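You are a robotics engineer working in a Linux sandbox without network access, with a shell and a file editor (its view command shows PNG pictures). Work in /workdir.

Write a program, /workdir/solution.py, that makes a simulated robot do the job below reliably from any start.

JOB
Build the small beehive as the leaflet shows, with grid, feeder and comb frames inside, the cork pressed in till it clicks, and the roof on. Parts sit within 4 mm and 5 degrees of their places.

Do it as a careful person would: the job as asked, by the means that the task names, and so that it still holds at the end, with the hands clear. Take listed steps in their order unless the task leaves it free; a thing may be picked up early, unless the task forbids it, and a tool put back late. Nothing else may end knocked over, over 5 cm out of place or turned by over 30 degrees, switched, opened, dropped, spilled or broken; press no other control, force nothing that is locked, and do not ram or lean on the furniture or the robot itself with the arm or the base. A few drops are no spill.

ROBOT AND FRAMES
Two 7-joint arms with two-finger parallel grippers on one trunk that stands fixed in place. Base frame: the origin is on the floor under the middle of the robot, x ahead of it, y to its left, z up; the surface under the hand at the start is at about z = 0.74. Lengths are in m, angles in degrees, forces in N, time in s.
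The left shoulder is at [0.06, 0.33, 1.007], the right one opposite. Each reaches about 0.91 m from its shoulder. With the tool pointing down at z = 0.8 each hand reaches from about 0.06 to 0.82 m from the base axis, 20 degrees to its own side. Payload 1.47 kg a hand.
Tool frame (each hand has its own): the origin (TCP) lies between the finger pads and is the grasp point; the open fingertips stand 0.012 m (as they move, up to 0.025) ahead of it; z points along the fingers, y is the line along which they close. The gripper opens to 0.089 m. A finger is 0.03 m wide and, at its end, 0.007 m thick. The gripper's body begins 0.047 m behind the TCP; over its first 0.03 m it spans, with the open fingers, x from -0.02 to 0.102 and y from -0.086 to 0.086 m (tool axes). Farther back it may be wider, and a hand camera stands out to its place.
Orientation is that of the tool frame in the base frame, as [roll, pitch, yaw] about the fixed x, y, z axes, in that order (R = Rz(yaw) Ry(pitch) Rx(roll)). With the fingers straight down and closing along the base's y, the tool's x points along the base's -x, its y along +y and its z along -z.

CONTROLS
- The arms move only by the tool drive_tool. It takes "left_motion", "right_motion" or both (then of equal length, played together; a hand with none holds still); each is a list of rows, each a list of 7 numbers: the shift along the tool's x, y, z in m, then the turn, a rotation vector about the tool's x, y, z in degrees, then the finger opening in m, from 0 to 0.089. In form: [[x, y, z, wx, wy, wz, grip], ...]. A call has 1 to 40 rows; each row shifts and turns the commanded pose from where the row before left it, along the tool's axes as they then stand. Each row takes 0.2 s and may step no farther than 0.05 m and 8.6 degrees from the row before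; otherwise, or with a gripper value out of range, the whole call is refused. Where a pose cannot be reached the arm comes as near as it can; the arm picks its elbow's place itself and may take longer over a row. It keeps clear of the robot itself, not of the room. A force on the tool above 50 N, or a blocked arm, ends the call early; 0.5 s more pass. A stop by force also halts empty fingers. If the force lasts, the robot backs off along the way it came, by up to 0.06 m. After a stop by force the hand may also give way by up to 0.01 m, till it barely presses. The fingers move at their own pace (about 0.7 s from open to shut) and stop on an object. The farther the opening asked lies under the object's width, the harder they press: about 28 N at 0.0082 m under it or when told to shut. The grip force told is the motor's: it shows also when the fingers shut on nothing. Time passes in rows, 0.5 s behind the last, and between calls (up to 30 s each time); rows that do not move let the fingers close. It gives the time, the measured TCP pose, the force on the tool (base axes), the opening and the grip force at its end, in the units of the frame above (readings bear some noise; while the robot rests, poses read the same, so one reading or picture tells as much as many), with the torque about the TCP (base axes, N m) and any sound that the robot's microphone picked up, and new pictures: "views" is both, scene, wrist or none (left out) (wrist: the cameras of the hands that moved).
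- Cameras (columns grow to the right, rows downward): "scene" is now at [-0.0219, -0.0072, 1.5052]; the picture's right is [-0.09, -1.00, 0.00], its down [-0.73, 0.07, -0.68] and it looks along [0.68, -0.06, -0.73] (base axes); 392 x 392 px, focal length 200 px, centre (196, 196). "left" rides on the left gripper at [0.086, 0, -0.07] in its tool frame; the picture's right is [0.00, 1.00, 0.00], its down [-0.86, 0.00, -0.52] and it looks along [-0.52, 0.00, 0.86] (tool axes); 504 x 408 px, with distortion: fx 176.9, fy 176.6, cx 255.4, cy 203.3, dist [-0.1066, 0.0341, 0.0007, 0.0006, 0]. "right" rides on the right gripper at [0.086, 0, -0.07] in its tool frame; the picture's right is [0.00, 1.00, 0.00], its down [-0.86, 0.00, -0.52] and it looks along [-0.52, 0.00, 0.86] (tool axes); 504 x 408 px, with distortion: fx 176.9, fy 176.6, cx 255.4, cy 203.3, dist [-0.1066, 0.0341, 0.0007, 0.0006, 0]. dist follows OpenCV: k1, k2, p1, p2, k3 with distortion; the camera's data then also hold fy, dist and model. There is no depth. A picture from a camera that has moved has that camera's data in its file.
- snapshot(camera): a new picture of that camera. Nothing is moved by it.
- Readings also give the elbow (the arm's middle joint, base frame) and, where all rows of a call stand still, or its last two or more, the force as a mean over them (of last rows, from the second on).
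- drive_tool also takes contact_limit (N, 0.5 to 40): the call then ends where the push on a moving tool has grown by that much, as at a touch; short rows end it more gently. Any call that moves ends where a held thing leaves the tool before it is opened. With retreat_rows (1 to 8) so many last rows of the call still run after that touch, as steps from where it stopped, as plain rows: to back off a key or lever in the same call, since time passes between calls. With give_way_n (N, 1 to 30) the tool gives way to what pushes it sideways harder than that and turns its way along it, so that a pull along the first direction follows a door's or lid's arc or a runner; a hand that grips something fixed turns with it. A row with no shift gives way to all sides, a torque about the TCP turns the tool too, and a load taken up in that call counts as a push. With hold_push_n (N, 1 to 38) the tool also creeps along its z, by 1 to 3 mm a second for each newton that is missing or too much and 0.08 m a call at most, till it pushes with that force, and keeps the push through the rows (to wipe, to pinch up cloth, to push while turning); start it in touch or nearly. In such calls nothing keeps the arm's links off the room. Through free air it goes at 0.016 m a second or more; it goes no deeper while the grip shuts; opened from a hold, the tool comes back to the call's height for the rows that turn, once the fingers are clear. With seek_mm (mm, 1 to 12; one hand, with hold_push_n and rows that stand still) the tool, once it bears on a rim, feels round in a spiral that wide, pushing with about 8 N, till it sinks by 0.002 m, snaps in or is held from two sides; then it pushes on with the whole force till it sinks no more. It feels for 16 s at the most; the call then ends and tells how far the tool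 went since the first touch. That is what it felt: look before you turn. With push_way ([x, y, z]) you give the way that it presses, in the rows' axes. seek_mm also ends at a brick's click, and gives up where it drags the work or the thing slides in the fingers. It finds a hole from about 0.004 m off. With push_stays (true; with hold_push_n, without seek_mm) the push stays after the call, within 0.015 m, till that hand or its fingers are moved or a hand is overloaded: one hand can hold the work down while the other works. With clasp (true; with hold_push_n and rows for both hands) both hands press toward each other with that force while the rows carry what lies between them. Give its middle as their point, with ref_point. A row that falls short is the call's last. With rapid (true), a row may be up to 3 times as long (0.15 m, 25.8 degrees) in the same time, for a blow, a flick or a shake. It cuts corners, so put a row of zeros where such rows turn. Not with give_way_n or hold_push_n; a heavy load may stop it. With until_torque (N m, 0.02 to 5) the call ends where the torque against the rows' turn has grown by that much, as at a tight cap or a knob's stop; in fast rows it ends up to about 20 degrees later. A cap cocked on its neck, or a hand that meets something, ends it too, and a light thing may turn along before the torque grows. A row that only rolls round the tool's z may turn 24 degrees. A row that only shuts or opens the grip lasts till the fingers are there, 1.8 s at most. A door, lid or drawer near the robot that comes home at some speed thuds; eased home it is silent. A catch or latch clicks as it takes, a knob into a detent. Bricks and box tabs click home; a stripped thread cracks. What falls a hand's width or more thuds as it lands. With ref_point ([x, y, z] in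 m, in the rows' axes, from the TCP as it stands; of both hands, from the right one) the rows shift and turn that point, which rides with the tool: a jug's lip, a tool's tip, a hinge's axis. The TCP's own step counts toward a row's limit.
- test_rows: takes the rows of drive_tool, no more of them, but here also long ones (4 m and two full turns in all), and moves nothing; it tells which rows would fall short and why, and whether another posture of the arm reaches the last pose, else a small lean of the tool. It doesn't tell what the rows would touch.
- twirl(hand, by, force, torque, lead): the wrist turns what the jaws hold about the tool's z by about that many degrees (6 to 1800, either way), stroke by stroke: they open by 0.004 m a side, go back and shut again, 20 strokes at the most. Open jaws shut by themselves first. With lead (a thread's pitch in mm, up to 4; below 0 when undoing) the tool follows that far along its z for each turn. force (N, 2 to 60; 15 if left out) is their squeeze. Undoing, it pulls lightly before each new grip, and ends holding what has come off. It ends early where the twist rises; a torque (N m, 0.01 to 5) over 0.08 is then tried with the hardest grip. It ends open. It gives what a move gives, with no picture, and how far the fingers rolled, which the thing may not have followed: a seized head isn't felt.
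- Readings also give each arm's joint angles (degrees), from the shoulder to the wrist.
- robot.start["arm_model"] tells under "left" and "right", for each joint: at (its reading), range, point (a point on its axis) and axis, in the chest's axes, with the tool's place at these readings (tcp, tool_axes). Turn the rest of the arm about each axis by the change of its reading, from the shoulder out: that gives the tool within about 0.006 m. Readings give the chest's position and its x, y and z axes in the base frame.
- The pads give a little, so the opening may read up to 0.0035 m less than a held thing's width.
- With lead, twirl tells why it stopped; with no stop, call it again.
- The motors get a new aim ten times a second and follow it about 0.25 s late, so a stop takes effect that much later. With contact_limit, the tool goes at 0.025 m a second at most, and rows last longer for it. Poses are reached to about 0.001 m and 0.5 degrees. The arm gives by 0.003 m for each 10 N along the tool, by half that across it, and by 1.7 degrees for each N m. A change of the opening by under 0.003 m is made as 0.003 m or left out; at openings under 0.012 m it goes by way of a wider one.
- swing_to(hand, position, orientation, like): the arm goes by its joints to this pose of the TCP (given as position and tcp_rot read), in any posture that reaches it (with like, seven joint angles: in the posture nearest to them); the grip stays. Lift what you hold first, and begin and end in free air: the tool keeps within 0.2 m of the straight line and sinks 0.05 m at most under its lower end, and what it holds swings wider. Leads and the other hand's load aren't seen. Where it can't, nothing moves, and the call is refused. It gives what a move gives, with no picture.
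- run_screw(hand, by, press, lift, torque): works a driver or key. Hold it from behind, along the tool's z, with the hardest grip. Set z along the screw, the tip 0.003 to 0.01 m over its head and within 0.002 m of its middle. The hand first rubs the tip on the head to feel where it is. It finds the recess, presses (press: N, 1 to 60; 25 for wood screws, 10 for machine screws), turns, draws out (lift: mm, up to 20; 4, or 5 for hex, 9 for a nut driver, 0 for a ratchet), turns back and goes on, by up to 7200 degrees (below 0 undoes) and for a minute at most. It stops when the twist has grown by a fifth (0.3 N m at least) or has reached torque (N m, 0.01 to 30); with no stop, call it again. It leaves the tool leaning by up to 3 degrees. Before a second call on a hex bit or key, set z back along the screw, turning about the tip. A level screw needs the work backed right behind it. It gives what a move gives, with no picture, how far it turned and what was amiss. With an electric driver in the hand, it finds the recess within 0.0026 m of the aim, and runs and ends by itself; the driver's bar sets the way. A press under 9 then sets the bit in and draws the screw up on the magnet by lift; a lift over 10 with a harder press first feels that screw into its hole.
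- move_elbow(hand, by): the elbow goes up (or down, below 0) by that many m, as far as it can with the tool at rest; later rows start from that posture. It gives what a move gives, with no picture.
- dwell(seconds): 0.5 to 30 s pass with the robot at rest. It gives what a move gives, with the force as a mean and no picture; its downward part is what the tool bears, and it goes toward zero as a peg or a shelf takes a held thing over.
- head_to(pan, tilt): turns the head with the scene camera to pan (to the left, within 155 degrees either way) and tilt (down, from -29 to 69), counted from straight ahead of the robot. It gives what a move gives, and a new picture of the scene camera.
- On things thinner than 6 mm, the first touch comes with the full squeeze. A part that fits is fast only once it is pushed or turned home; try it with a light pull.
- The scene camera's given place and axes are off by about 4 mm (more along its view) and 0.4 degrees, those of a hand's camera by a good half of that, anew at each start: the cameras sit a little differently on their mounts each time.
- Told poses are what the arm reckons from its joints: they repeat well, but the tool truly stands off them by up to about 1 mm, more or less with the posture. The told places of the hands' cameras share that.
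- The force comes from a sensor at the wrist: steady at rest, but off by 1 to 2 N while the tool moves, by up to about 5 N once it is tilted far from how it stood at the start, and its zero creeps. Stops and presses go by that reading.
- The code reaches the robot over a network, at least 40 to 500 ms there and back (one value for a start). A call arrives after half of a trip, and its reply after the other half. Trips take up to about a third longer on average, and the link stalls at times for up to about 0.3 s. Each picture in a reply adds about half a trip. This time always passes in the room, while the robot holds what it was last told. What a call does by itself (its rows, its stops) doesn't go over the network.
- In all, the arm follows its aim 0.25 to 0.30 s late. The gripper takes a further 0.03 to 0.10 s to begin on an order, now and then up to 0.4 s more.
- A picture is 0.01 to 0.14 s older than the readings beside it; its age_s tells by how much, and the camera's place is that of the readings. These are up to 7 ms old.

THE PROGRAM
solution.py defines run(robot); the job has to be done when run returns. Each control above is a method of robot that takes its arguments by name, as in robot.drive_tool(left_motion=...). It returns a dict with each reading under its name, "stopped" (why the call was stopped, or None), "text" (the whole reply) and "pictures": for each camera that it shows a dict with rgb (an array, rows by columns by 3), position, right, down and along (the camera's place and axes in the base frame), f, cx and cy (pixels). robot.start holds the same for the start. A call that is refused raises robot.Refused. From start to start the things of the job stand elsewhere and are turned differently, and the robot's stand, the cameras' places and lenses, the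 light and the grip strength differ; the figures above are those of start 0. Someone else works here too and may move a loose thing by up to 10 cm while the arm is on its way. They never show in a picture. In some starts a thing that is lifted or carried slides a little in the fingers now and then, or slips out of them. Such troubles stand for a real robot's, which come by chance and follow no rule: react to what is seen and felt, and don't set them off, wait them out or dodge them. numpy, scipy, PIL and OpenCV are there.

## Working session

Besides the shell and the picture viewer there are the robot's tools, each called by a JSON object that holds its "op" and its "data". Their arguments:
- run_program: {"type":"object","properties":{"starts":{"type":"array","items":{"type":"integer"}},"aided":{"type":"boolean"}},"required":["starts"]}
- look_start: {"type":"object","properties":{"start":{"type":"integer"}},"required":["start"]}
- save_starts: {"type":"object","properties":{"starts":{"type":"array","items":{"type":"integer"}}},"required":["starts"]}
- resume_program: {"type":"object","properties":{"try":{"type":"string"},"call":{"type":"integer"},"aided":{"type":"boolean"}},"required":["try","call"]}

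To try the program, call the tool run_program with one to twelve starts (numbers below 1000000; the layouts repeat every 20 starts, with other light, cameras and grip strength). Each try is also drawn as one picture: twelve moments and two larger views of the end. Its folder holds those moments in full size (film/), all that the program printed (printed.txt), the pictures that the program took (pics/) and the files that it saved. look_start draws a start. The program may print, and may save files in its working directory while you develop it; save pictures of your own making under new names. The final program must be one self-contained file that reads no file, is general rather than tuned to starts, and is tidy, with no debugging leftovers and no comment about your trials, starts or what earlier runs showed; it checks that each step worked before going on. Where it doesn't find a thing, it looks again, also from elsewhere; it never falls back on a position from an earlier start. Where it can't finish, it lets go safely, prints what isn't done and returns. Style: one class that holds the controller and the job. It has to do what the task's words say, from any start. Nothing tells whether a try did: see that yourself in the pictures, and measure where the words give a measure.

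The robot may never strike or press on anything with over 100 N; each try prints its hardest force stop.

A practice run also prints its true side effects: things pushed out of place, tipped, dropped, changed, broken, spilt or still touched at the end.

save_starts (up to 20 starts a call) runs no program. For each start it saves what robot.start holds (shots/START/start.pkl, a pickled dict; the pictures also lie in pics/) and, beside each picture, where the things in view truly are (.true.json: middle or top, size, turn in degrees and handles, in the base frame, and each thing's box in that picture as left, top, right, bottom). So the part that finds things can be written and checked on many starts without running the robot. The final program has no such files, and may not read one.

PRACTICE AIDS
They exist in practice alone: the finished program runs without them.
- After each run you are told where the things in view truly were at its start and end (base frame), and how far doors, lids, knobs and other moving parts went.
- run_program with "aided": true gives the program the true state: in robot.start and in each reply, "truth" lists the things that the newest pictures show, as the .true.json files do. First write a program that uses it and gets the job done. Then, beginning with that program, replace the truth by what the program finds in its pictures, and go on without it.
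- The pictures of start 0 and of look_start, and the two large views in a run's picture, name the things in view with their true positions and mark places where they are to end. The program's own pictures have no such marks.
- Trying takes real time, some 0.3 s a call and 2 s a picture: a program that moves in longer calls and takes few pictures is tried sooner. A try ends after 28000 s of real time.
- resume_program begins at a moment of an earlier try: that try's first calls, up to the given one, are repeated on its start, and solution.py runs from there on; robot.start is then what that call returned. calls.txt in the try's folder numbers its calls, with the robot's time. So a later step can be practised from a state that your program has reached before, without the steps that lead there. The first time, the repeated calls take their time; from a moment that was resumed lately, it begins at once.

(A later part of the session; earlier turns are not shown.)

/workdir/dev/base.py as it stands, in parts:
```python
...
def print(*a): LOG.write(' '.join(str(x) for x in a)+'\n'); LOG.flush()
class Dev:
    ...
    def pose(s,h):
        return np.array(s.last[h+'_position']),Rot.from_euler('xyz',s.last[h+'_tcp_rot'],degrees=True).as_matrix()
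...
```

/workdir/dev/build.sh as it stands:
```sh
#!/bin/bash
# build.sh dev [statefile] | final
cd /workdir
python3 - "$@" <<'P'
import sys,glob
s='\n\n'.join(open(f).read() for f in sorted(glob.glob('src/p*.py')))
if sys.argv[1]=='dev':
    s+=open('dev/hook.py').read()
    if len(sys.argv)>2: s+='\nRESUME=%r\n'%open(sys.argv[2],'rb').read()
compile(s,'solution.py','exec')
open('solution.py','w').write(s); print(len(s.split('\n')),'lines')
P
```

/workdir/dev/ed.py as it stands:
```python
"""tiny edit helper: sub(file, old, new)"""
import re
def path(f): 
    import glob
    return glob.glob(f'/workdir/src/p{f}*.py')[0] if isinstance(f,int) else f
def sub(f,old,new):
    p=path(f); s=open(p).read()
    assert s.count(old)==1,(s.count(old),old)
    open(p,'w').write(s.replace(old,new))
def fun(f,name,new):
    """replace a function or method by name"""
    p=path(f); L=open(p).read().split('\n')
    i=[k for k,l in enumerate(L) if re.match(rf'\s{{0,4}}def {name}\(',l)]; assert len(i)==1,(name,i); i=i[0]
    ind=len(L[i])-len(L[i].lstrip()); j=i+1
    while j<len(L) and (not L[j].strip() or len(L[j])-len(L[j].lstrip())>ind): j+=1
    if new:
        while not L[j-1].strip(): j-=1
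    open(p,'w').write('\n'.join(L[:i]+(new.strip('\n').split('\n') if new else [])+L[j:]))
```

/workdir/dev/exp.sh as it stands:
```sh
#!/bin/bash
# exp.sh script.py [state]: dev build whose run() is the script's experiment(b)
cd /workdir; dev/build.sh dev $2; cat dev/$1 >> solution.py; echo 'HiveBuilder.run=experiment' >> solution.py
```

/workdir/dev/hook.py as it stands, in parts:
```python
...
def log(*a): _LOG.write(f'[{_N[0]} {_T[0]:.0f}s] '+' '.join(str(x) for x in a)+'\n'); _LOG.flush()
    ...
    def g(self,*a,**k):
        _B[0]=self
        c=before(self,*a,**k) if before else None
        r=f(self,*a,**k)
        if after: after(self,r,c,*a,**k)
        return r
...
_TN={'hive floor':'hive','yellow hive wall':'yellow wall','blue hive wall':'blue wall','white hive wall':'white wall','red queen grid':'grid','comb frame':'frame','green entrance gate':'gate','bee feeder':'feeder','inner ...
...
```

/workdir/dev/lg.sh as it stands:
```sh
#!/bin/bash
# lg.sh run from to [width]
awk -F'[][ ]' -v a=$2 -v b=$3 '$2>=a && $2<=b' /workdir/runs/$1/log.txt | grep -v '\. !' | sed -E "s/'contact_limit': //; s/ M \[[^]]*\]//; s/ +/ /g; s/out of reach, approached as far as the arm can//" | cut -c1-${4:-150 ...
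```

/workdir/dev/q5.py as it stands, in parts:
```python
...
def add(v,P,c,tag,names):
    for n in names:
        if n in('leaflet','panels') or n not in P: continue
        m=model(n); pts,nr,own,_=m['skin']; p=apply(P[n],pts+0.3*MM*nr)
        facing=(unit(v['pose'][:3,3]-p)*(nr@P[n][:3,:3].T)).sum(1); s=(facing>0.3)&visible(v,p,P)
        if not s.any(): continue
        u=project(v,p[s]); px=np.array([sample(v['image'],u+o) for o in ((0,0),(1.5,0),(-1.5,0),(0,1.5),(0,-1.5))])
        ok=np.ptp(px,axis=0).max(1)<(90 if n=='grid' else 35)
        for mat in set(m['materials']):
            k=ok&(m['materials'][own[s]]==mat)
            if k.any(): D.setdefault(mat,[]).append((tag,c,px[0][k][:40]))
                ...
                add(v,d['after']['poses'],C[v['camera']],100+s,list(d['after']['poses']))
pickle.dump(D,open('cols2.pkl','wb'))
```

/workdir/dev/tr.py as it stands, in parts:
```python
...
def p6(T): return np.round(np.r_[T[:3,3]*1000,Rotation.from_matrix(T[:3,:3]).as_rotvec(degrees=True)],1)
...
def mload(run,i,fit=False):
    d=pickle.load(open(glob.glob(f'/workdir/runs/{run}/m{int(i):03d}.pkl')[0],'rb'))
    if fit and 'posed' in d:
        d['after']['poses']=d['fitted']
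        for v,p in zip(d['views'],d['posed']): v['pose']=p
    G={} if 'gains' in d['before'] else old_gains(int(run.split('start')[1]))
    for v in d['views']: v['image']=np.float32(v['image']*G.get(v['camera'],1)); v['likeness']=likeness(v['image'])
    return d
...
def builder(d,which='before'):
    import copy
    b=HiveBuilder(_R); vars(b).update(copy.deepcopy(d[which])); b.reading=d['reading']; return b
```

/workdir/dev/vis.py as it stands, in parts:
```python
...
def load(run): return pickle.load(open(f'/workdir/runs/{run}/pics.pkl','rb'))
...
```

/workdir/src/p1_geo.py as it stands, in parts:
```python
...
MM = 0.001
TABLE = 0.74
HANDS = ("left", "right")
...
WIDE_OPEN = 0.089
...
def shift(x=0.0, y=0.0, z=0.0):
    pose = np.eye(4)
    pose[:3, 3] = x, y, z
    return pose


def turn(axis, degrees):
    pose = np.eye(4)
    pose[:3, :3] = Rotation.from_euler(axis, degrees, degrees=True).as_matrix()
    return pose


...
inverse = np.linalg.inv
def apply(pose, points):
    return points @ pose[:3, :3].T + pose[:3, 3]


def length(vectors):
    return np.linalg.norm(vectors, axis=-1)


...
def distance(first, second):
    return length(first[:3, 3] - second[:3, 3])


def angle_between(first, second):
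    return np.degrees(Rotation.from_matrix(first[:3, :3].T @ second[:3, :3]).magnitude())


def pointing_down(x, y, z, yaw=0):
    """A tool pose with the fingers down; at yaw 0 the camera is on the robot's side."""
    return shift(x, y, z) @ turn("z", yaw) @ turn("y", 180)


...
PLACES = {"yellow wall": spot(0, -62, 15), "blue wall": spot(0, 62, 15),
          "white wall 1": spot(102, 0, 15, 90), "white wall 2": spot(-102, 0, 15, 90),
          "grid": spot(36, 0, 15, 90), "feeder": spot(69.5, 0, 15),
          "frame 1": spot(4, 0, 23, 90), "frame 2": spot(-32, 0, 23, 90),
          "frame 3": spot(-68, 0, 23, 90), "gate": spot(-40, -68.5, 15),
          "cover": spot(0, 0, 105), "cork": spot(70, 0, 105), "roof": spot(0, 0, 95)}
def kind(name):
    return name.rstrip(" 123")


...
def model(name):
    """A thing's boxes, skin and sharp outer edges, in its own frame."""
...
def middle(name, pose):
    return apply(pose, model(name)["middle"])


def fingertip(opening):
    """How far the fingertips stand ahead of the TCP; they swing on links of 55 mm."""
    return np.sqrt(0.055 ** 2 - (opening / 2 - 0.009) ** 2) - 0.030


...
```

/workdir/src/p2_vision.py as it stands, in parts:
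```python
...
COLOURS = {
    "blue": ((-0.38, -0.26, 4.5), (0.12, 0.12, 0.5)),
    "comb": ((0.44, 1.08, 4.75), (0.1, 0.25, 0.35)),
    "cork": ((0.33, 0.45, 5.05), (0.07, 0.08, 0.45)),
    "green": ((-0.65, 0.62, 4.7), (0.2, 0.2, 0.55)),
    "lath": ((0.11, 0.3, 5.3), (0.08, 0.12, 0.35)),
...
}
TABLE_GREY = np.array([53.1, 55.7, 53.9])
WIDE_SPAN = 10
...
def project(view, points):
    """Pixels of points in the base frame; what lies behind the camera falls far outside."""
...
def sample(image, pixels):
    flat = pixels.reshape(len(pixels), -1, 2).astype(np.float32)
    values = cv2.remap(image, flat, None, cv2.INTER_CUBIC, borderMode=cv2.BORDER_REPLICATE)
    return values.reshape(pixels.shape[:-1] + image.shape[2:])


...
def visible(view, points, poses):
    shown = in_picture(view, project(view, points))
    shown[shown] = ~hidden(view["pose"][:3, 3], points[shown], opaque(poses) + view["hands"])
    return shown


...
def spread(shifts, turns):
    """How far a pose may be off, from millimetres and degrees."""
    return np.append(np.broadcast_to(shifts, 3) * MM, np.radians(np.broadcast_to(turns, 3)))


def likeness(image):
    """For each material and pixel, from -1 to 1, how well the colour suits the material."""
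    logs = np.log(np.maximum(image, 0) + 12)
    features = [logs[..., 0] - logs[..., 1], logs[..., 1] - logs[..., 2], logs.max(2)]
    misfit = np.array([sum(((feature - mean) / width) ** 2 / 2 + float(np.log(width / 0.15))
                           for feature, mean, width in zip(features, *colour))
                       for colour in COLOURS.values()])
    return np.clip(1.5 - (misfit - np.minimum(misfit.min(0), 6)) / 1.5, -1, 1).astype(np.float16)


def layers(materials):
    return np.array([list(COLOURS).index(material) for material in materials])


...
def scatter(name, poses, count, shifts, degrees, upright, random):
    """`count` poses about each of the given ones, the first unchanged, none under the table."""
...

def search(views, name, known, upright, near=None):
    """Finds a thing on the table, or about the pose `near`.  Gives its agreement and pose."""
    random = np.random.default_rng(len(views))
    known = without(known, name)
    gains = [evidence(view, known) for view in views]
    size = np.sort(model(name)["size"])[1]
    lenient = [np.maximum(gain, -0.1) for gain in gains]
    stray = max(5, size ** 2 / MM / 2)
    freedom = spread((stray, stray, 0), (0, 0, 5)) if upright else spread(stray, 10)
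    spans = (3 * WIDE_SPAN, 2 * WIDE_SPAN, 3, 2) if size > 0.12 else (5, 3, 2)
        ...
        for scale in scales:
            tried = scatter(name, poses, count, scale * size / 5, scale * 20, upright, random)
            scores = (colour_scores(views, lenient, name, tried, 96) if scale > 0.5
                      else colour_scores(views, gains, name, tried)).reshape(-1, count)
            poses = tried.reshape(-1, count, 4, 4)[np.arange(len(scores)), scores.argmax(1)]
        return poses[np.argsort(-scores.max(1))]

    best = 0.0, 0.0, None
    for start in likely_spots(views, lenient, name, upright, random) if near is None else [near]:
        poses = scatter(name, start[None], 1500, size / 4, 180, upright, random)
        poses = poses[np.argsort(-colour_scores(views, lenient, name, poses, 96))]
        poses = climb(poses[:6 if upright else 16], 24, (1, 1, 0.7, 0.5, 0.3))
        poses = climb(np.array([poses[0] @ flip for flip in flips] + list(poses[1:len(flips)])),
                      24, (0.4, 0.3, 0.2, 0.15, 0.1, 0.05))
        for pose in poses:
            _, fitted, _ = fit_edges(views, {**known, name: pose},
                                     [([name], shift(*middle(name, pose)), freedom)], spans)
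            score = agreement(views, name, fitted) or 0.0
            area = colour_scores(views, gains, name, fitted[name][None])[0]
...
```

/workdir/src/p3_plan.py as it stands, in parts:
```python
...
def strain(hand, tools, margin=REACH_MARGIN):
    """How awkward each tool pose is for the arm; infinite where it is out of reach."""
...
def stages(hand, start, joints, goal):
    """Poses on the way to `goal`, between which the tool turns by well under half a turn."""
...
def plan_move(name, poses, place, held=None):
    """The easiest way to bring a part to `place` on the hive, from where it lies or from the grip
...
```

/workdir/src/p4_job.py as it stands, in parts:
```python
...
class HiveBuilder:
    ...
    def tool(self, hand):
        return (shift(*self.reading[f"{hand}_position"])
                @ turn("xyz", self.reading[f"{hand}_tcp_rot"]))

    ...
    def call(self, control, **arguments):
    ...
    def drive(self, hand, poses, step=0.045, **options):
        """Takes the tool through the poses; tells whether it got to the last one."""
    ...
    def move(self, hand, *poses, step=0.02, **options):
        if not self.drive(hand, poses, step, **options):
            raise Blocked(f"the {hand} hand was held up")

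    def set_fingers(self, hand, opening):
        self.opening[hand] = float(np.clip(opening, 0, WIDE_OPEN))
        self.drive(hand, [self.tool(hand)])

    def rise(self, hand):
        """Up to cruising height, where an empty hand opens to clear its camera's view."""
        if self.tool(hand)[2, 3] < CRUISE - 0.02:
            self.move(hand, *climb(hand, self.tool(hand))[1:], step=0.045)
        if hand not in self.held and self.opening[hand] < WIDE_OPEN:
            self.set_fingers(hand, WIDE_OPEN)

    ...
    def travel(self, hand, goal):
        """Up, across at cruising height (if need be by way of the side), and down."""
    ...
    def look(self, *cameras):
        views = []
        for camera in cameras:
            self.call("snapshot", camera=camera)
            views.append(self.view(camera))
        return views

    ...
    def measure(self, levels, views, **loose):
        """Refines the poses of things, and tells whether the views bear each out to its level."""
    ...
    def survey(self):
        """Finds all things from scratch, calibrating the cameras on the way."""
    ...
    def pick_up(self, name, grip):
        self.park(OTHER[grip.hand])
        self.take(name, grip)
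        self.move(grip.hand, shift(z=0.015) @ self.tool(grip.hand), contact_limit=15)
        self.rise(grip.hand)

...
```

View /workdir/view/a.png

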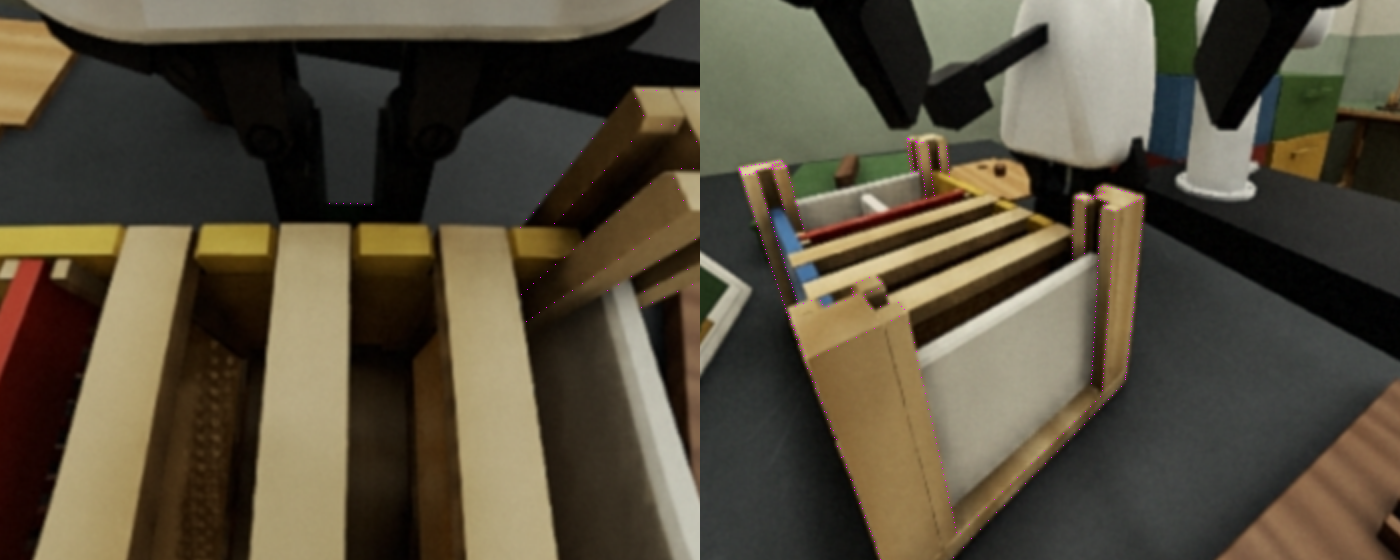

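```bash
cd /workdir/dev
cat > ylib.py <<'E'
def truth_of(b,name,near):
    b.call('snapshot',camera='scene')
    P=[t for t in b.reading['truth'] if _TN.get(t['name'])==kind(name)]
    for h in HANDS:
        b.call('snapshot',camera=h); P+=[t for t in b.reading['truth'] if _TN.get(t['name'])==kind(name)]
    t=min(P,key=lambda t:length(np.array(t['centre'])-near)); return t
def lay_flat(b,name,x,y):
    p=plan_move(name,b.poses,PLACES[name]); g=p.grips[0]; h=g.hand
    b.pick_up(name,g)
    for yaw in (0,180):
        P=shift(x,y,TABLE+0.005)@turn('z',yaw)@turn('x',-25 if yaw==0 else 25)
        if strain(h,P@g.pose)<2: break
    b.travel(h,P@g.pose); b.held.clear(); b.set_fingers(h,0.03); b.move(h,b.tool(h)@shift(z=-0.06)); b.rise(h)
    return h
def find_flat(b,name,h,near):
    b.travel(h,pointing_down(near[0],near[1]-0.0,0.9,90))
    t=truth_of(b,name,np.array(near)); print(name,t['centre'],t['yaw'],t.get('tilt'),t.get('size'))
    b.poses[name]=shift(*t['centre'])@turn('z',t['yaw'])@turn('x',90)@shift(*-model(name)['middle'])
    b.measure({name:0},b.look(h),**{name:([name],shift(*t['centre']),spread((2,2,0),(0,0,2)))})
    P=b.poses[name]; c=middle(name,P); yaw=np.degrees(np.arctan2(P[1,0],P[0,0])); return c,yaw
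def best_down(h,c,z,yaw):
    T=[pointing_down(c[0],c[1],z,yaw+k) for k in (0,180)]
    return min(T,key=lambda t:strain(h,t))
def rep(b,h,tag): r=b.reading; print(tag,r[h+'_position'],'F',r[h+'_force'],'M',r[h+'_moment'],'w',r[h+'_grip_width'],r[h+'_grasp_force'],(r['stopped'] or '')[:60])
E
cat ylib.py > y2.py; cat >> y2.py <<'E'
def experiment(b):
    b.survey()
    for name,x in (('white wall 2',0.55),('grid',0.38)):
        h=lay_flat(b,name,x,0.36); c,yaw=find_flat(b,name,h,(x,0.41,.745))
        z=TABLE+fingertip(WIDE_OPEN)+0.0015
        T=best_down(h,c,z,yaw)
        b.travel(h,shift(z=0.03)@T)
        b.drive(h,[T],0.002,contact_limit=8); rep(b,h,'straight')
        b.drive(h,[b.tool(h)]*8,hold_push_n=35,seek_mm=2); rep(b,h,'seek')
        b.move(h,shift(z=0.03)@T); rep(b,h,'up'); c,yaw=find_flat(b,name,h,c); T=best_down(h,c,z,yaw)
        if c[2]>0.76: continue
        piv=shift(0,0.0445,fingertip(WIDE_OPEN))
        def roll(a,dy): return T@shift(y=dy*MM)@piv@turn('x',a)@inverse(piv)
        b.travel(h,shift(z=0.03)@roll(8,5)); b.drive(h,[roll(8,5)],0.003,contact_limit=8); rep(b,h,'beside')
        b.drive(h,[roll(8,-3)],0.002); rep(b,h,'against')
        b.drive(h,[roll(4,-4),roll(0,-5),roll(-3,-6)],0.001); rep(b,h,'rolled')
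        b.drive(h,[roll(-3,-12)],0.001); rep(b,h,'shoved')
        b.drive(h,[roll(-3,-3)],0.001); rep(b,h,'back')
        b.move(h,shift(z=0.03)@T); c,yaw=find_flat(b,name,h,c)
        if c[2]>0.76: continue
        hx=model(name)['size'][0]/2; hz=model(name)['size'][2]/2
        q=apply(shift(*c)@turn('z',yaw),np.array([hx-0.016*.707,hz-0.016*.707,0]))
        T=best_down(h,q,TABLE+fingertip(0.05)+0.001,yaw+45)
        b.travel(h,shift(z=0.03)@T); b.set_fingers(h,0.072); b.drive(h,[T],0.003,contact_limit=8); rep(b,h,'corner')
        b.set_fingers(h,0.05); rep(b,h,'pinched'); b.drive(h,[shift(z=0.05)@T],0.005); rep(b,h,'lifted'); t=truth_of(b,name,c); print(t['centre'],t['tilt'])
        b.drive(h,[shift(z=0.005)@T],0.005,contact_limit=5); b.set_fingers(h,0.089); b.rise(h)
E
./exp.sh y2.py
```

```text
1599 lines
```

{"op": "run_program", "data": {"starts": [23], "aided": true}}

```text
start 23: the program ran to its end; ended at 162 s after 61 calls; force stops 0; side effects: none; picture: runs/017_start23/film.png
truly, at the start (base frame, m): hive floor middle [0.5, -0.196, 0.807], turned -89.0 degrees; yellow hive wall middle [0.561, 0.059, 0.8], turned -89.0 degrees; blue hive wall middle [0.624, 0.06, 0.8], turned -89.0 degrees; white hive wall middle [0.49, 0.172, 0.8], turned -89.0 degrees; white hive wall middle [0.492, 0.024, 0.8], turned -89.0 degrees; red queen grid middle [0.424, 0.171, 0.799], turned -89.0 degrees; comb frame middle [0.426, 0.023, 0.796], turned -89.0 degrees; comb frame middle [0.358, 0.17, 0.796], turned -89.0 degrees; comb frame middle [0.36, 0.022, 0.796], turned -89.0 degrees; green entrance gate middle [0.664, 0.2, 0.75], turned 163.0 degrees; bee feeder middle [0.329, -0.247, 0.782], turned -67.0 degrees; inner cover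 middle [0.324, -0.519, 0.753], turned -92.0 degrees; hive roof middle [0.56, -0.49, 0.775], turned -112.0 degrees; cork middle [0.638, -0.262, 0.752], turned 176.0 degrees; panel board middle [0.491, 0.098, 0.771], turned -89.0 degrees; leaflet middle [0.782, -0.103, 0.873], turned -87.0 degrees
truly, at the end (base frame, m): hive floor middle [0.5, -0.196, 0.807], turned -89.0 degrees; yellow hive wall middle [0.56, 0.059, 0.8], turned -89.0 degrees; blue hive wall middle [0.624, 0.06, 0.8], turned -89.0 degrees; white hive wall middle [0.467, 0.373, 0.744], turned 0.0 degrees; white hive wall middle [0.492, 0.024, 0.8], turned -89.0 degrees; red queen grid middle [0.424, 0.171, 0.799], turned -89.0 degrees; comb frame middle [0.426, 0.023, 0.796], turned -89.0 degrees; comb frame middle [0.358, 0.17, 0.796], turned -89.0 degrees; comb frame middle [0.36, 0.022, 0.796], turned -89.0 degrees; green entrance gate middle [0.664, 0.2, 0.75], turned 163.0 degrees; bee feeder middle [0.329, -0.247, 0.782], turned -67.0 degrees; inner cover middle [0.324, -0.519, 0.753], turned -92.0 degrees; hive roof middle [0.56, -0.49, 0.775], turned -112.0 degrees; panel board middle [0.491, 0.098, 0.771], turned -89.0 degrees
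white wall 2 [0.55, 0.41, 0.744] 1.0 90 [0.11, 0.008, 0.09]
straight [0.5493, 0.4106, 0.7529] F [-0.1, 0.1, 0.1] M [-0.02, -0.01, -0.01] w 0.0884 0.0 
seek [0.5481, 0.4108, 0.7523] F [-1.0, -1.0, 9.8] M [-0.18, 0.08, -0.13] w 0.0896 2.2 
Traceback (most recent call last):
  File "solution.py", line 1596, in run
    try: b.run()
         ~~~~~^^
  File "solution.py", line 1632, in experiment
    b.move(h,shift(z=0.03)@T); rep(b,h,'up'); c,yaw=find_flat(b,name,h,c); T=best_down(h,c,z,yaw)
    ~~~~~~^^^^^^^^^^^^^^^^^^^
  File "solution.py", line 1087, in move
    raise Blocked(f"the {hand} hand was held up")
<run_path>.Blocked: the left hand was held up
```

```bash
cd /workdir/dev && ./lg.sh 017_start23 54 62 420 | head -14; ls ../runs/017_start23/pics | tail -3; ls ../runs/017_start23/film
```

```text
[55 132s] m4 l | white wall 2 0.93 (-0.6 0.0 -0.9 0.0 -0.0 -0.0) 
[56 135s] . drive l 10 [0.5501, 0.4102, 1.0601] F [0.0, 0.0, -0.2] w 0.0884
[57 138s] . swing l 0 [0.5493, 0.4113, 1.0606] F [-0.2, 0.1, 0.2] w 0.0884
[58 141s] . drive l 10 [0.5491, 0.4105, 0.783] F [0.0, -0.3, 0.3] w 0.0884
[59 144s] . drive l 15 {8} [0.5493, 0.4106, 0.7529] F [-0.1, 0.1, 0.1] w 0.0884
[60 161s] . drive l 8 {'hold_push_n': 35, 'seek_mm': 2} [0.5481, 0.4108, 0.7523] F [-1.0, -1.0, 9.8] w 0.0896
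[60 161s] ! the left tool went since the first touch: [-0.0014, 0.0001, -0.0004] ['the left tool went since the first touch']
[61 162s] . drive l 2 [0.5473, 0.412, 0.7777] F [-0.2, 0.0, -0.1] w 0.0884
[61 162s] SETBACK the left hand was held up
[61 162s] Traceback (most recent call last):
[61 162s] END [] cpu 47
069_right.png
070_left.json
070_left.png
00_0s.png
01_7s.png
02_15s.png
03_30s.png
04_42s.png
05_55s.png
06_61s.png
07_103s.png
08_117s.png
09_130s.png
10_141s.png
11_162s.png
```

View /workdir/runs/017_start23/film.png

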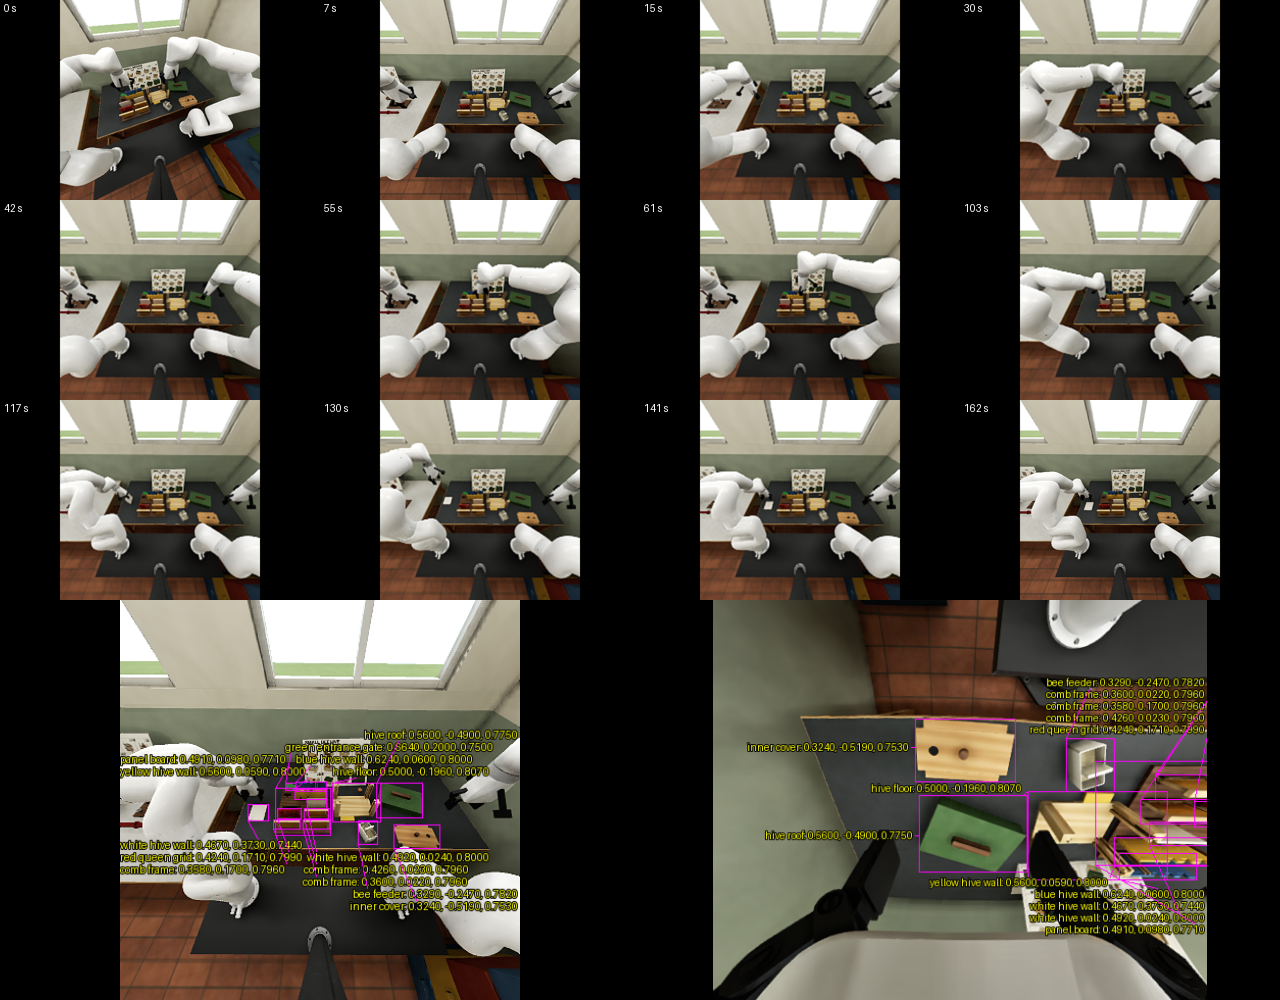

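```bash
cd /workdir/dev && PYTHONPATH=. python3 - <<'E'
from ed import *
fun('ylib.py','find_flat','''
def find_flat(b,name,h,near):
    c,yaw=np.array(near),90
    for k in range(3):
        T=best_down(h,c,0.785 if k else 0.88,yaw)
        if distance(T,b.tool(h))<0.15 and angle_between(T,b.tool(h))<50: b.drive(h,[T],0.02)
        else: b.travel(h,T)
        t=truth_of(b,name,c)
        b.poses[name]=shift(*t['centre'])@turn('z',t['yaw'])@turn('x',90)@shift(*-model(name)['middle'])
        b.measure({name:0},b.look(h),**{name:([name],shift(*t['centre']),spread((2,2,0),(0,0,2)))})
        P=b.poses[name]; c=middle(name,P); yaw=np.degrees(np.arctan2(P[1,0],P[0,0]))
    print(name,t['centre'],t['yaw'],t.get('tilt'),t.get('size')); return c,yaw
''')
s=open('y2.py').read(); s=s[s.index('def experiment'):].replace('b.move(','b.drive(').replace('shift(z=0.03)@T); rep','[shift(z=0.03)@T]); rep').replace('b.drive(h,shift(z=0.03)@T)','b.drive(h,[shift(z=0.03)@T])').replace("b.travel(h,shift(z=0.03)@T)\n","pass\n").replace('b.travel(h,shift(z=0.03)@roll(8,5))','b.drive(h,[shift(z=0.02)@roll(8,5)])')
open('y2.py','w').write(open('ylib.py').read()+s)
E
./exp.sh y2.py
```

```text
1599 lines
```

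{"op": "run_program", "data": {"starts": [23], "aided": true}}

```text
start 23: the program ran to its end; ended at 255 s after 134 calls; force stops 0; side effects: hive end0 is still touched; hive grid is still touched; picture: runs/018_start23/film.png
truly, at the start (base frame, m): hive floor middle [0.5, -0.196, 0.807], turned -89.0 degrees; yellow hive wall middle [0.561, 0.059, 0.8], turned -89.0 degrees; blue hive wall middle [0.624, 0.06, 0.8], turned -89.0 degrees; white hive wall middle [0.49, 0.172, 0.8], turned -89.0 degrees; white hive wall middle [0.492, 0.024, 0.8], turned -89.0 degrees; red queen grid middle [0.424, 0.171, 0.799], turned -89.0 degrees; comb frame middle [0.426, 0.023, 0.796], turned -89.0 degrees; comb frame middle [0.358, 0.17, 0.796], turned -89.0 degrees; comb frame middle [0.36, 0.022, 0.796], turned -89.0 degrees; green entrance gate middle [0.664, 0.2, 0.75], turned 163.0 degrees; bee feeder middle [0.329, -0.247, 0.782], turned -67.0 degrees; inner cover middle [0.324, -0.519, 0.753], turned -92.0 degrees; hive roof middle [0.56, -0.49, 0.775], turned -112.0 degrees; cork middle [0.638, -0.262, 0.752], turned 176.0 degrees; panel board middle [0.491, 0.098, 0.771], turned -89.0 degrees; leaflet middle [0.782, -0.103, 0.873], turned -87.0 degrees
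truly, at the end (base frame, m): hive floor middle [0.5, -0.196, 0.807], turned -89.0 degrees; yellow hive wall middle [0.577, 0.055, 0.8], turned -93.0 degrees; blue hive wall middle [0.647, 0.052, 0.8], turned -93.0 degrees; white hive wall middle [0.301, 0.517, 1.051], turned -60.0 degrees; white hive wall middle [0.513, 0.024, 0.8], turned -93.0 degrees; red queen grid middle [0.322, 0.218, 0.799], turned -174.0 degrees; comb frame middle [0.44, 0.027, 0.796], turned -93.0 degrees; comb frame middle [0.396, 0.177, 0.794], turned -93.0 degrees; comb frame middle [0.375, 0.029, 0.796], turned -93.0 degrees; green entrance gate middle [0.685, 0.194, 0.75], turned 162.0 degrees; bee feeder middle [0.329, -0.247, 0.782], turned -67.0 degrees; inner cover middle [0.324, -0.519, 0.753], turned -92.0 degrees; hive roof middle [0.56, -0.49, 0.775], turned -112.0 degrees; panel board middle [0.51, 0.098, 0.771], turned -93.0 degrees
white wall 2 [0.552, 0.407, 0.744] 0.0 90 [0.11, 0.008, 0.09]
straight [0.5512, 0.4092, 0.7585] F [0.2, 0.1, 1.1] M [-0.04, -0.01, -0.02] w 0.0888 0.8 stopped in row 16 (left hand): the force on the tool changed
seek [0.5515, 0.4067, 0.7572] F [2.4, -1.1, 7.0] M [-0.32, -0.03, 0.05] w 0.0896 1.5 
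up [0.5463, 0.4089, 0.7785] F [0.1, 0.2, 0.2] M [-0.04, 0.01, -0.01] w 0.0884 0.2 
white wall 2 [0.55, 0.406, 0.744] -1.0 90 [0.11, 0.008, 0.09]
beside [0.5465, 0.399, 0.7604] F [-0.2, 0.1, 0.2] M [-0.02, -0.03, -0.01] w 0.0884 0.0 
against [0.547, 0.4078, 0.7598] F [-0.2, 0.3, 0.1] M [-0.05, -0.02, -0.01] w 0.0884 0.0 
rolled [0.5493, 0.4136, 0.7584] F [-3.5, -0.4, 12.5] M [0.51, 0.01, 0.19] w 0.09 1.4 
shoved [0.5496, 0.4139, 0.7545] F [-5.2, -8.5, 20.3] M [0.83, 0.03, 0.25] w 0.09 1.7 
back [0.5497, 0.4139, 0.7544] F [-1.7, -5.0, 23.4] M [1.04, 0.16, 0.1] w 0.09 2.0 
white wall 2 [0.544, 0.406, 0.775] -89.0 89 [0.11, 0.008, 0.09]
n
    try: b.run()
         ~~~~~^^
  File "solution.py", line 1631, in experiment
    h=lay_flat(b,name,x,0.36); c,yaw=find_flat(b,name,h,(x,0.41,.745))
  File "solution.py", line 1611, in lay_flat
    b.travel(h,P@g.pose); b.held.clear(); b.set_fingers(h,0.03); b.move(h,b.tool(h)@shift(z=-0.06)); b.rise(h)
    ~~~~~~~~^^^^^^^^^^^^
  File "solution.py", line 1119, in travel
    self.move(hand, *way[1:], step=0.045)
    ~~~~~~~~~^^^^^^^^^^^^^^^^^^^^^^^^^^^^
  File "solution.py", line 1087, in move
    raise Blocked(f"the {hand} hand was held up")
<run_path>.Blocked: the right hand was held up
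```

```bash
cd /workdir/dev && export OMP_NUM_THREADS=1 OPENBLAS_NUM_THREADS=1
sed -e 's/s=(facing>0.3)&/s=(facing>0.3)\&((nr@P[n][:3,:3].T)[:,2]>0.8)\&/' -e 's/cols2.pkl/cols3.pkl/' q5.py > q5b.py && python3 q5b.py && python3 - <<'E'
from tr import *
D=pickle.load(open('cols3.pkl','rb'))
def feat(p):
    l=np.log(np.maximum(p,0)+12.); return np.stack([l[...,0]-l[...,1],l[...,1]-l[...,2],l.max(-1)],-1)
ref=np.log(TABLE_GREY)
for m,L in sorted(D.items()):
    px=np.vstack([x[2]*np.exp(-(x[1]-ref)+0.4*(x[1]-ref).mean()) for x in L]); F=feat(px); q=np.percentile(F,[7,50,93],axis=0)
    print(f'{m:8s}',len(px),q[1].round(2),((q[2]-q[0])/3).round(2),COLOURS.get(m))
d=mload('014_start8',44); g=np.array([.597,.109,.776])+np.random.default_rng(0).uniform(-.02,.02,(50,3))*[1,1,0]
for v in d['views']:
    k=visible(v,g,{})
    if k.sum()>20: print(v['camera'],np.median(feat(sample(v['image'],project(v,g[k]))),0).round(2),end='; ')
d=mload('018_start23',4); v=d['views'][0]; print('\nwhite',np.median(feat(sample(v['image'],project(v,g-g.mean(0)+[.55,.41,.748]))),0).round(2))
E
```

```text
blue     231 [-0.36 -0.3   4.88] [0.1  0.08 0.34] ((-0.38, -0.26, 4.5), (0.12, 0.12, 0.5))
cork     1959 [0.34 0.45 5.17] [0.04 0.03 0.13] ((0.33, 0.45, 5.05), (0.07, 0.08, 0.45))
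green    841 [-0.55  0.53  4.76] [0.15 0.13 0.49] ((-0.65, 0.62, 4.7), (0.2, 0.2, 0.55))
lath     2844 [0.07 0.23 5.45] [0.04 0.07 0.1 ] ((0.11, 0.3, 5.3), (0.08, 0.12, 0.35))
metal    40 [0.27 0.77 4.71] [0.05 0.23 0.22] ((0.2, 0.35, 4.3), (0.15, 0.25, 0.5))
pine     1179 [0.18 0.39 5.15] [0.05 0.08 0.42] ((0.18, 0.42, 5.1), (0.08, 0.12, 0.4))
plaster  2000 [-0.03  0.08  5.09] [0.04 0.07 0.29] ((-0.04, 0.2, 4.75), (0.03, 0.035, 0.3))
ply      4309 [0.23 0.47 5.34] [0.05 0.05 0.09] ((0.24, 0.47, 5.3), (0.06, 0.07, 0.22))
red      870 [0.75 0.2  5.2 ] [0.2  0.07 0.23] ((1.1, 0.29, 4.7), (0.3, 0.2, 0.55))
roofing  3643 [-0.31  0.51  4.68] [0.03 0.04 0.14] ((-0.31, 0.53, 4.4), (0.08, 0.11, 0.5))
table_   7033 [-0.03  0.04  4.23] [0.08 0.12 0.46] None
tiles    4000 [0.08 0.21 4.57] [0.17 0.12 0.3 ] ((0.52, 0.36, 4.4), (0.08, 0.08, 0.5))
walnut   1883 [0.28 0.29 4.72] [0.06 0.06 0.33] ((0.3, 0.3, 4.6), (0.06, 0.08, 0.42))
white    1092 [0.06 0.12 5.14] [0.04 0.09 0.34] ((0.06, 0.15, 5.1), (0.07, 0.09, 0.35))
yellow   361 [0.22 0.89 5.23] [0.06 0.12 0.28] ((0.26, 1.02, 5.1), (0.09, 0.2, 0.35))
scene [0.19 0.5  5.72]; left [0.04 0.83 5.43]; left [0.24 0.79 5.41]; left [0.04 0.44 5.43]; left [0.03 0.19 5.43]; right [0.16 0.34 5.19]; right [0.22 0.74 5.4 ]; right [0.16 0.35 5.54]; right [0.22 0.93 5.52]; 
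white [0.   0.03 5.35]
```

```bash
cd /workdir/dev && export OMP_NUM_THREADS=1 OPENBLAS_NUM_THREADS=1 && PYTHONPATH=. python3 - <<'E'
from ed import *
# ---- vision
sub(2,'''TABLE_GREY =''','''# Glossy faces that are turned up to the light look paler.
LIT_COLOURS = {
    "blue": ((-0.3, -0.26, 5.15), (0.12, 0.1, 0.25)),
    "comb": ((0.16, 0.65, 5.45), (0.08, 0.28, 0.15)),
    "green": ((-0.48, 0.45, 5.2), (0.14, 0.13, 0.22)),
    "red": ((0.7, 0.18, 5.25), (0.2, 0.08, 0.22)),
    "white": ((0.02, 0.06, 5.45), (0.04, 0.05, 0.17)),
    "yellow": ((0.14, 0.75, 5.4), (0.07, 0.2, 0.16)),
}
TABLE_GREY =''')
sub(2,'''    misfit = np.array([sum(((feature - mean) / width) ** 2 / 2 + float(np.log(width / 0.15))
                           for feature, mean, width in zip(features, *colour))
                       for colour in COLOURS.values()])
''','''    misfit, lit = (np.array([sum(((feature - mean) / width) ** 2 / 2 + float(np.log(width / 0.15))
                                 for feature, mean, width in zip(features, *colour))
                             for colour in colours.values()]) for colours in (COLOURS, LIT_COLOURS))
    misfit[layers(LIT_COLOURS)] = np.minimum(misfit[layers(LIT_COLOURS)], lit)
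''')
sub(2,'''def search(views, name, known, upright, near=None):
    """Finds a thing on the table, or about the pose `near`.  Gives its agreement and pose."""''','''def first_guesses(name, start, upright, random):
    """Many poses about a spot; of a thing that may have fallen, half lie level on some side."""
    size, centre = np.sort(model(name)["size"])[1], shift(*model(name)["middle"])
    poses = scatter(name, start[None], 1500, size / 4, 180, upright, random)
    if upright:
        return poses
    sides = [turn("x", angle) for angle in (0, 90, 180, 270)] + [turn("y", 90), turn("y", 270)]
    level = scatter(name, start @ centre @ sides @ inverse(centre), 250, size / 4, 180, True, random)
    level[:, 2, 3] += random.uniform(-0.08, 0.02, len(level))
    return np.vstack([poses, scatter(name, level, 1, 0, 0, False, random)])


def search(views, name, known, upright):
    """Finds a thing on the table.  Gives its agreement and its pose."""''')
sub(2,''' if near is None else [near]:
        poses = scatter(name, start[None], 1500, size / 4, 180, upright, random)
''',''':
        poses = first_guesses(name, start, upright, random)
''')
E
cat > fs.py <<'E'
"""fs.py run i name : replay a search, show candidates"""
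from tr import *
import tr
d=mload(sys.argv[1],sys.argv[2]); V=d['views']; b=builder(d); n=sys.argv[3]
ag=tr.agreement
def a2(v,nn,p):
    r=ag(v,nn,p); C.append((round(r or 0,2),p6(p[nn]@shift(*model(nn)['middle'])).round().tolist())); return r
tr.agreement=a2; C=[]
ls=tr.likely_spots
def l2(*a):
    for s in ls(*a): yield s; print('spot',s[:3,3].round(2),sorted(C)[-2:]); C.clear()
tr.likely_spots=l2
t=time.time(); s,p=search(V,n,b.poses,len(sys.argv)>4); print(sorted(C)[::-1][:5]); print(s,p6(p@shift(*model(n)['middle'])),time.time()-t)
E
python3 fs.py 014_start8 44 'frame 3'; python3 fs.py 014_start8 45 'frame 3'
```

```text
[(np.float64(0.82), [596.0, 109.0, 773.0, 54.0, -84.0, -89.0]), (np.float64(0.82), [596.0, 109.0, 773.0, 54.0, -84.0, -89.0]), (np.float64(0.82), [596.0, 109.0, 773.0, -77.0, -49.0, 51.0]), (np.float64(0.69), [596.0, 110.0, 772.0, 85.0, 52.0, 48.0]), (np.float64(0.68), [596.0, 109.0, 773.0, 86.0, 54.0, 49.0])]
0.8208318521151795 [596.4 108.9 773.4  53.7 -84.5 -89.4] 3.787721633911133
[(np.float64(0.85), [597.0, 110.0, 773.0, 53.0, -84.0, -89.0]), (np.float64(0.85), [597.0, 110.0, 773.0, 53.0, -84.0, -89.0]), (np.float64(0.85), [597.0, 110.0, 773.0, -77.0, -48.0, 52.0]), (np.float64(0.65), [597.0, 110.0, 773.0, -60.0, 95.0, -83.0]), (np.float64(0.65), [595.0, 110.0, 773.0, 82.0, 53.0, 49.0])]
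0.8547990155865464 [597.1 109.5 773.1  53.1 -84.5 -89.4] 3.5758092403411865
```

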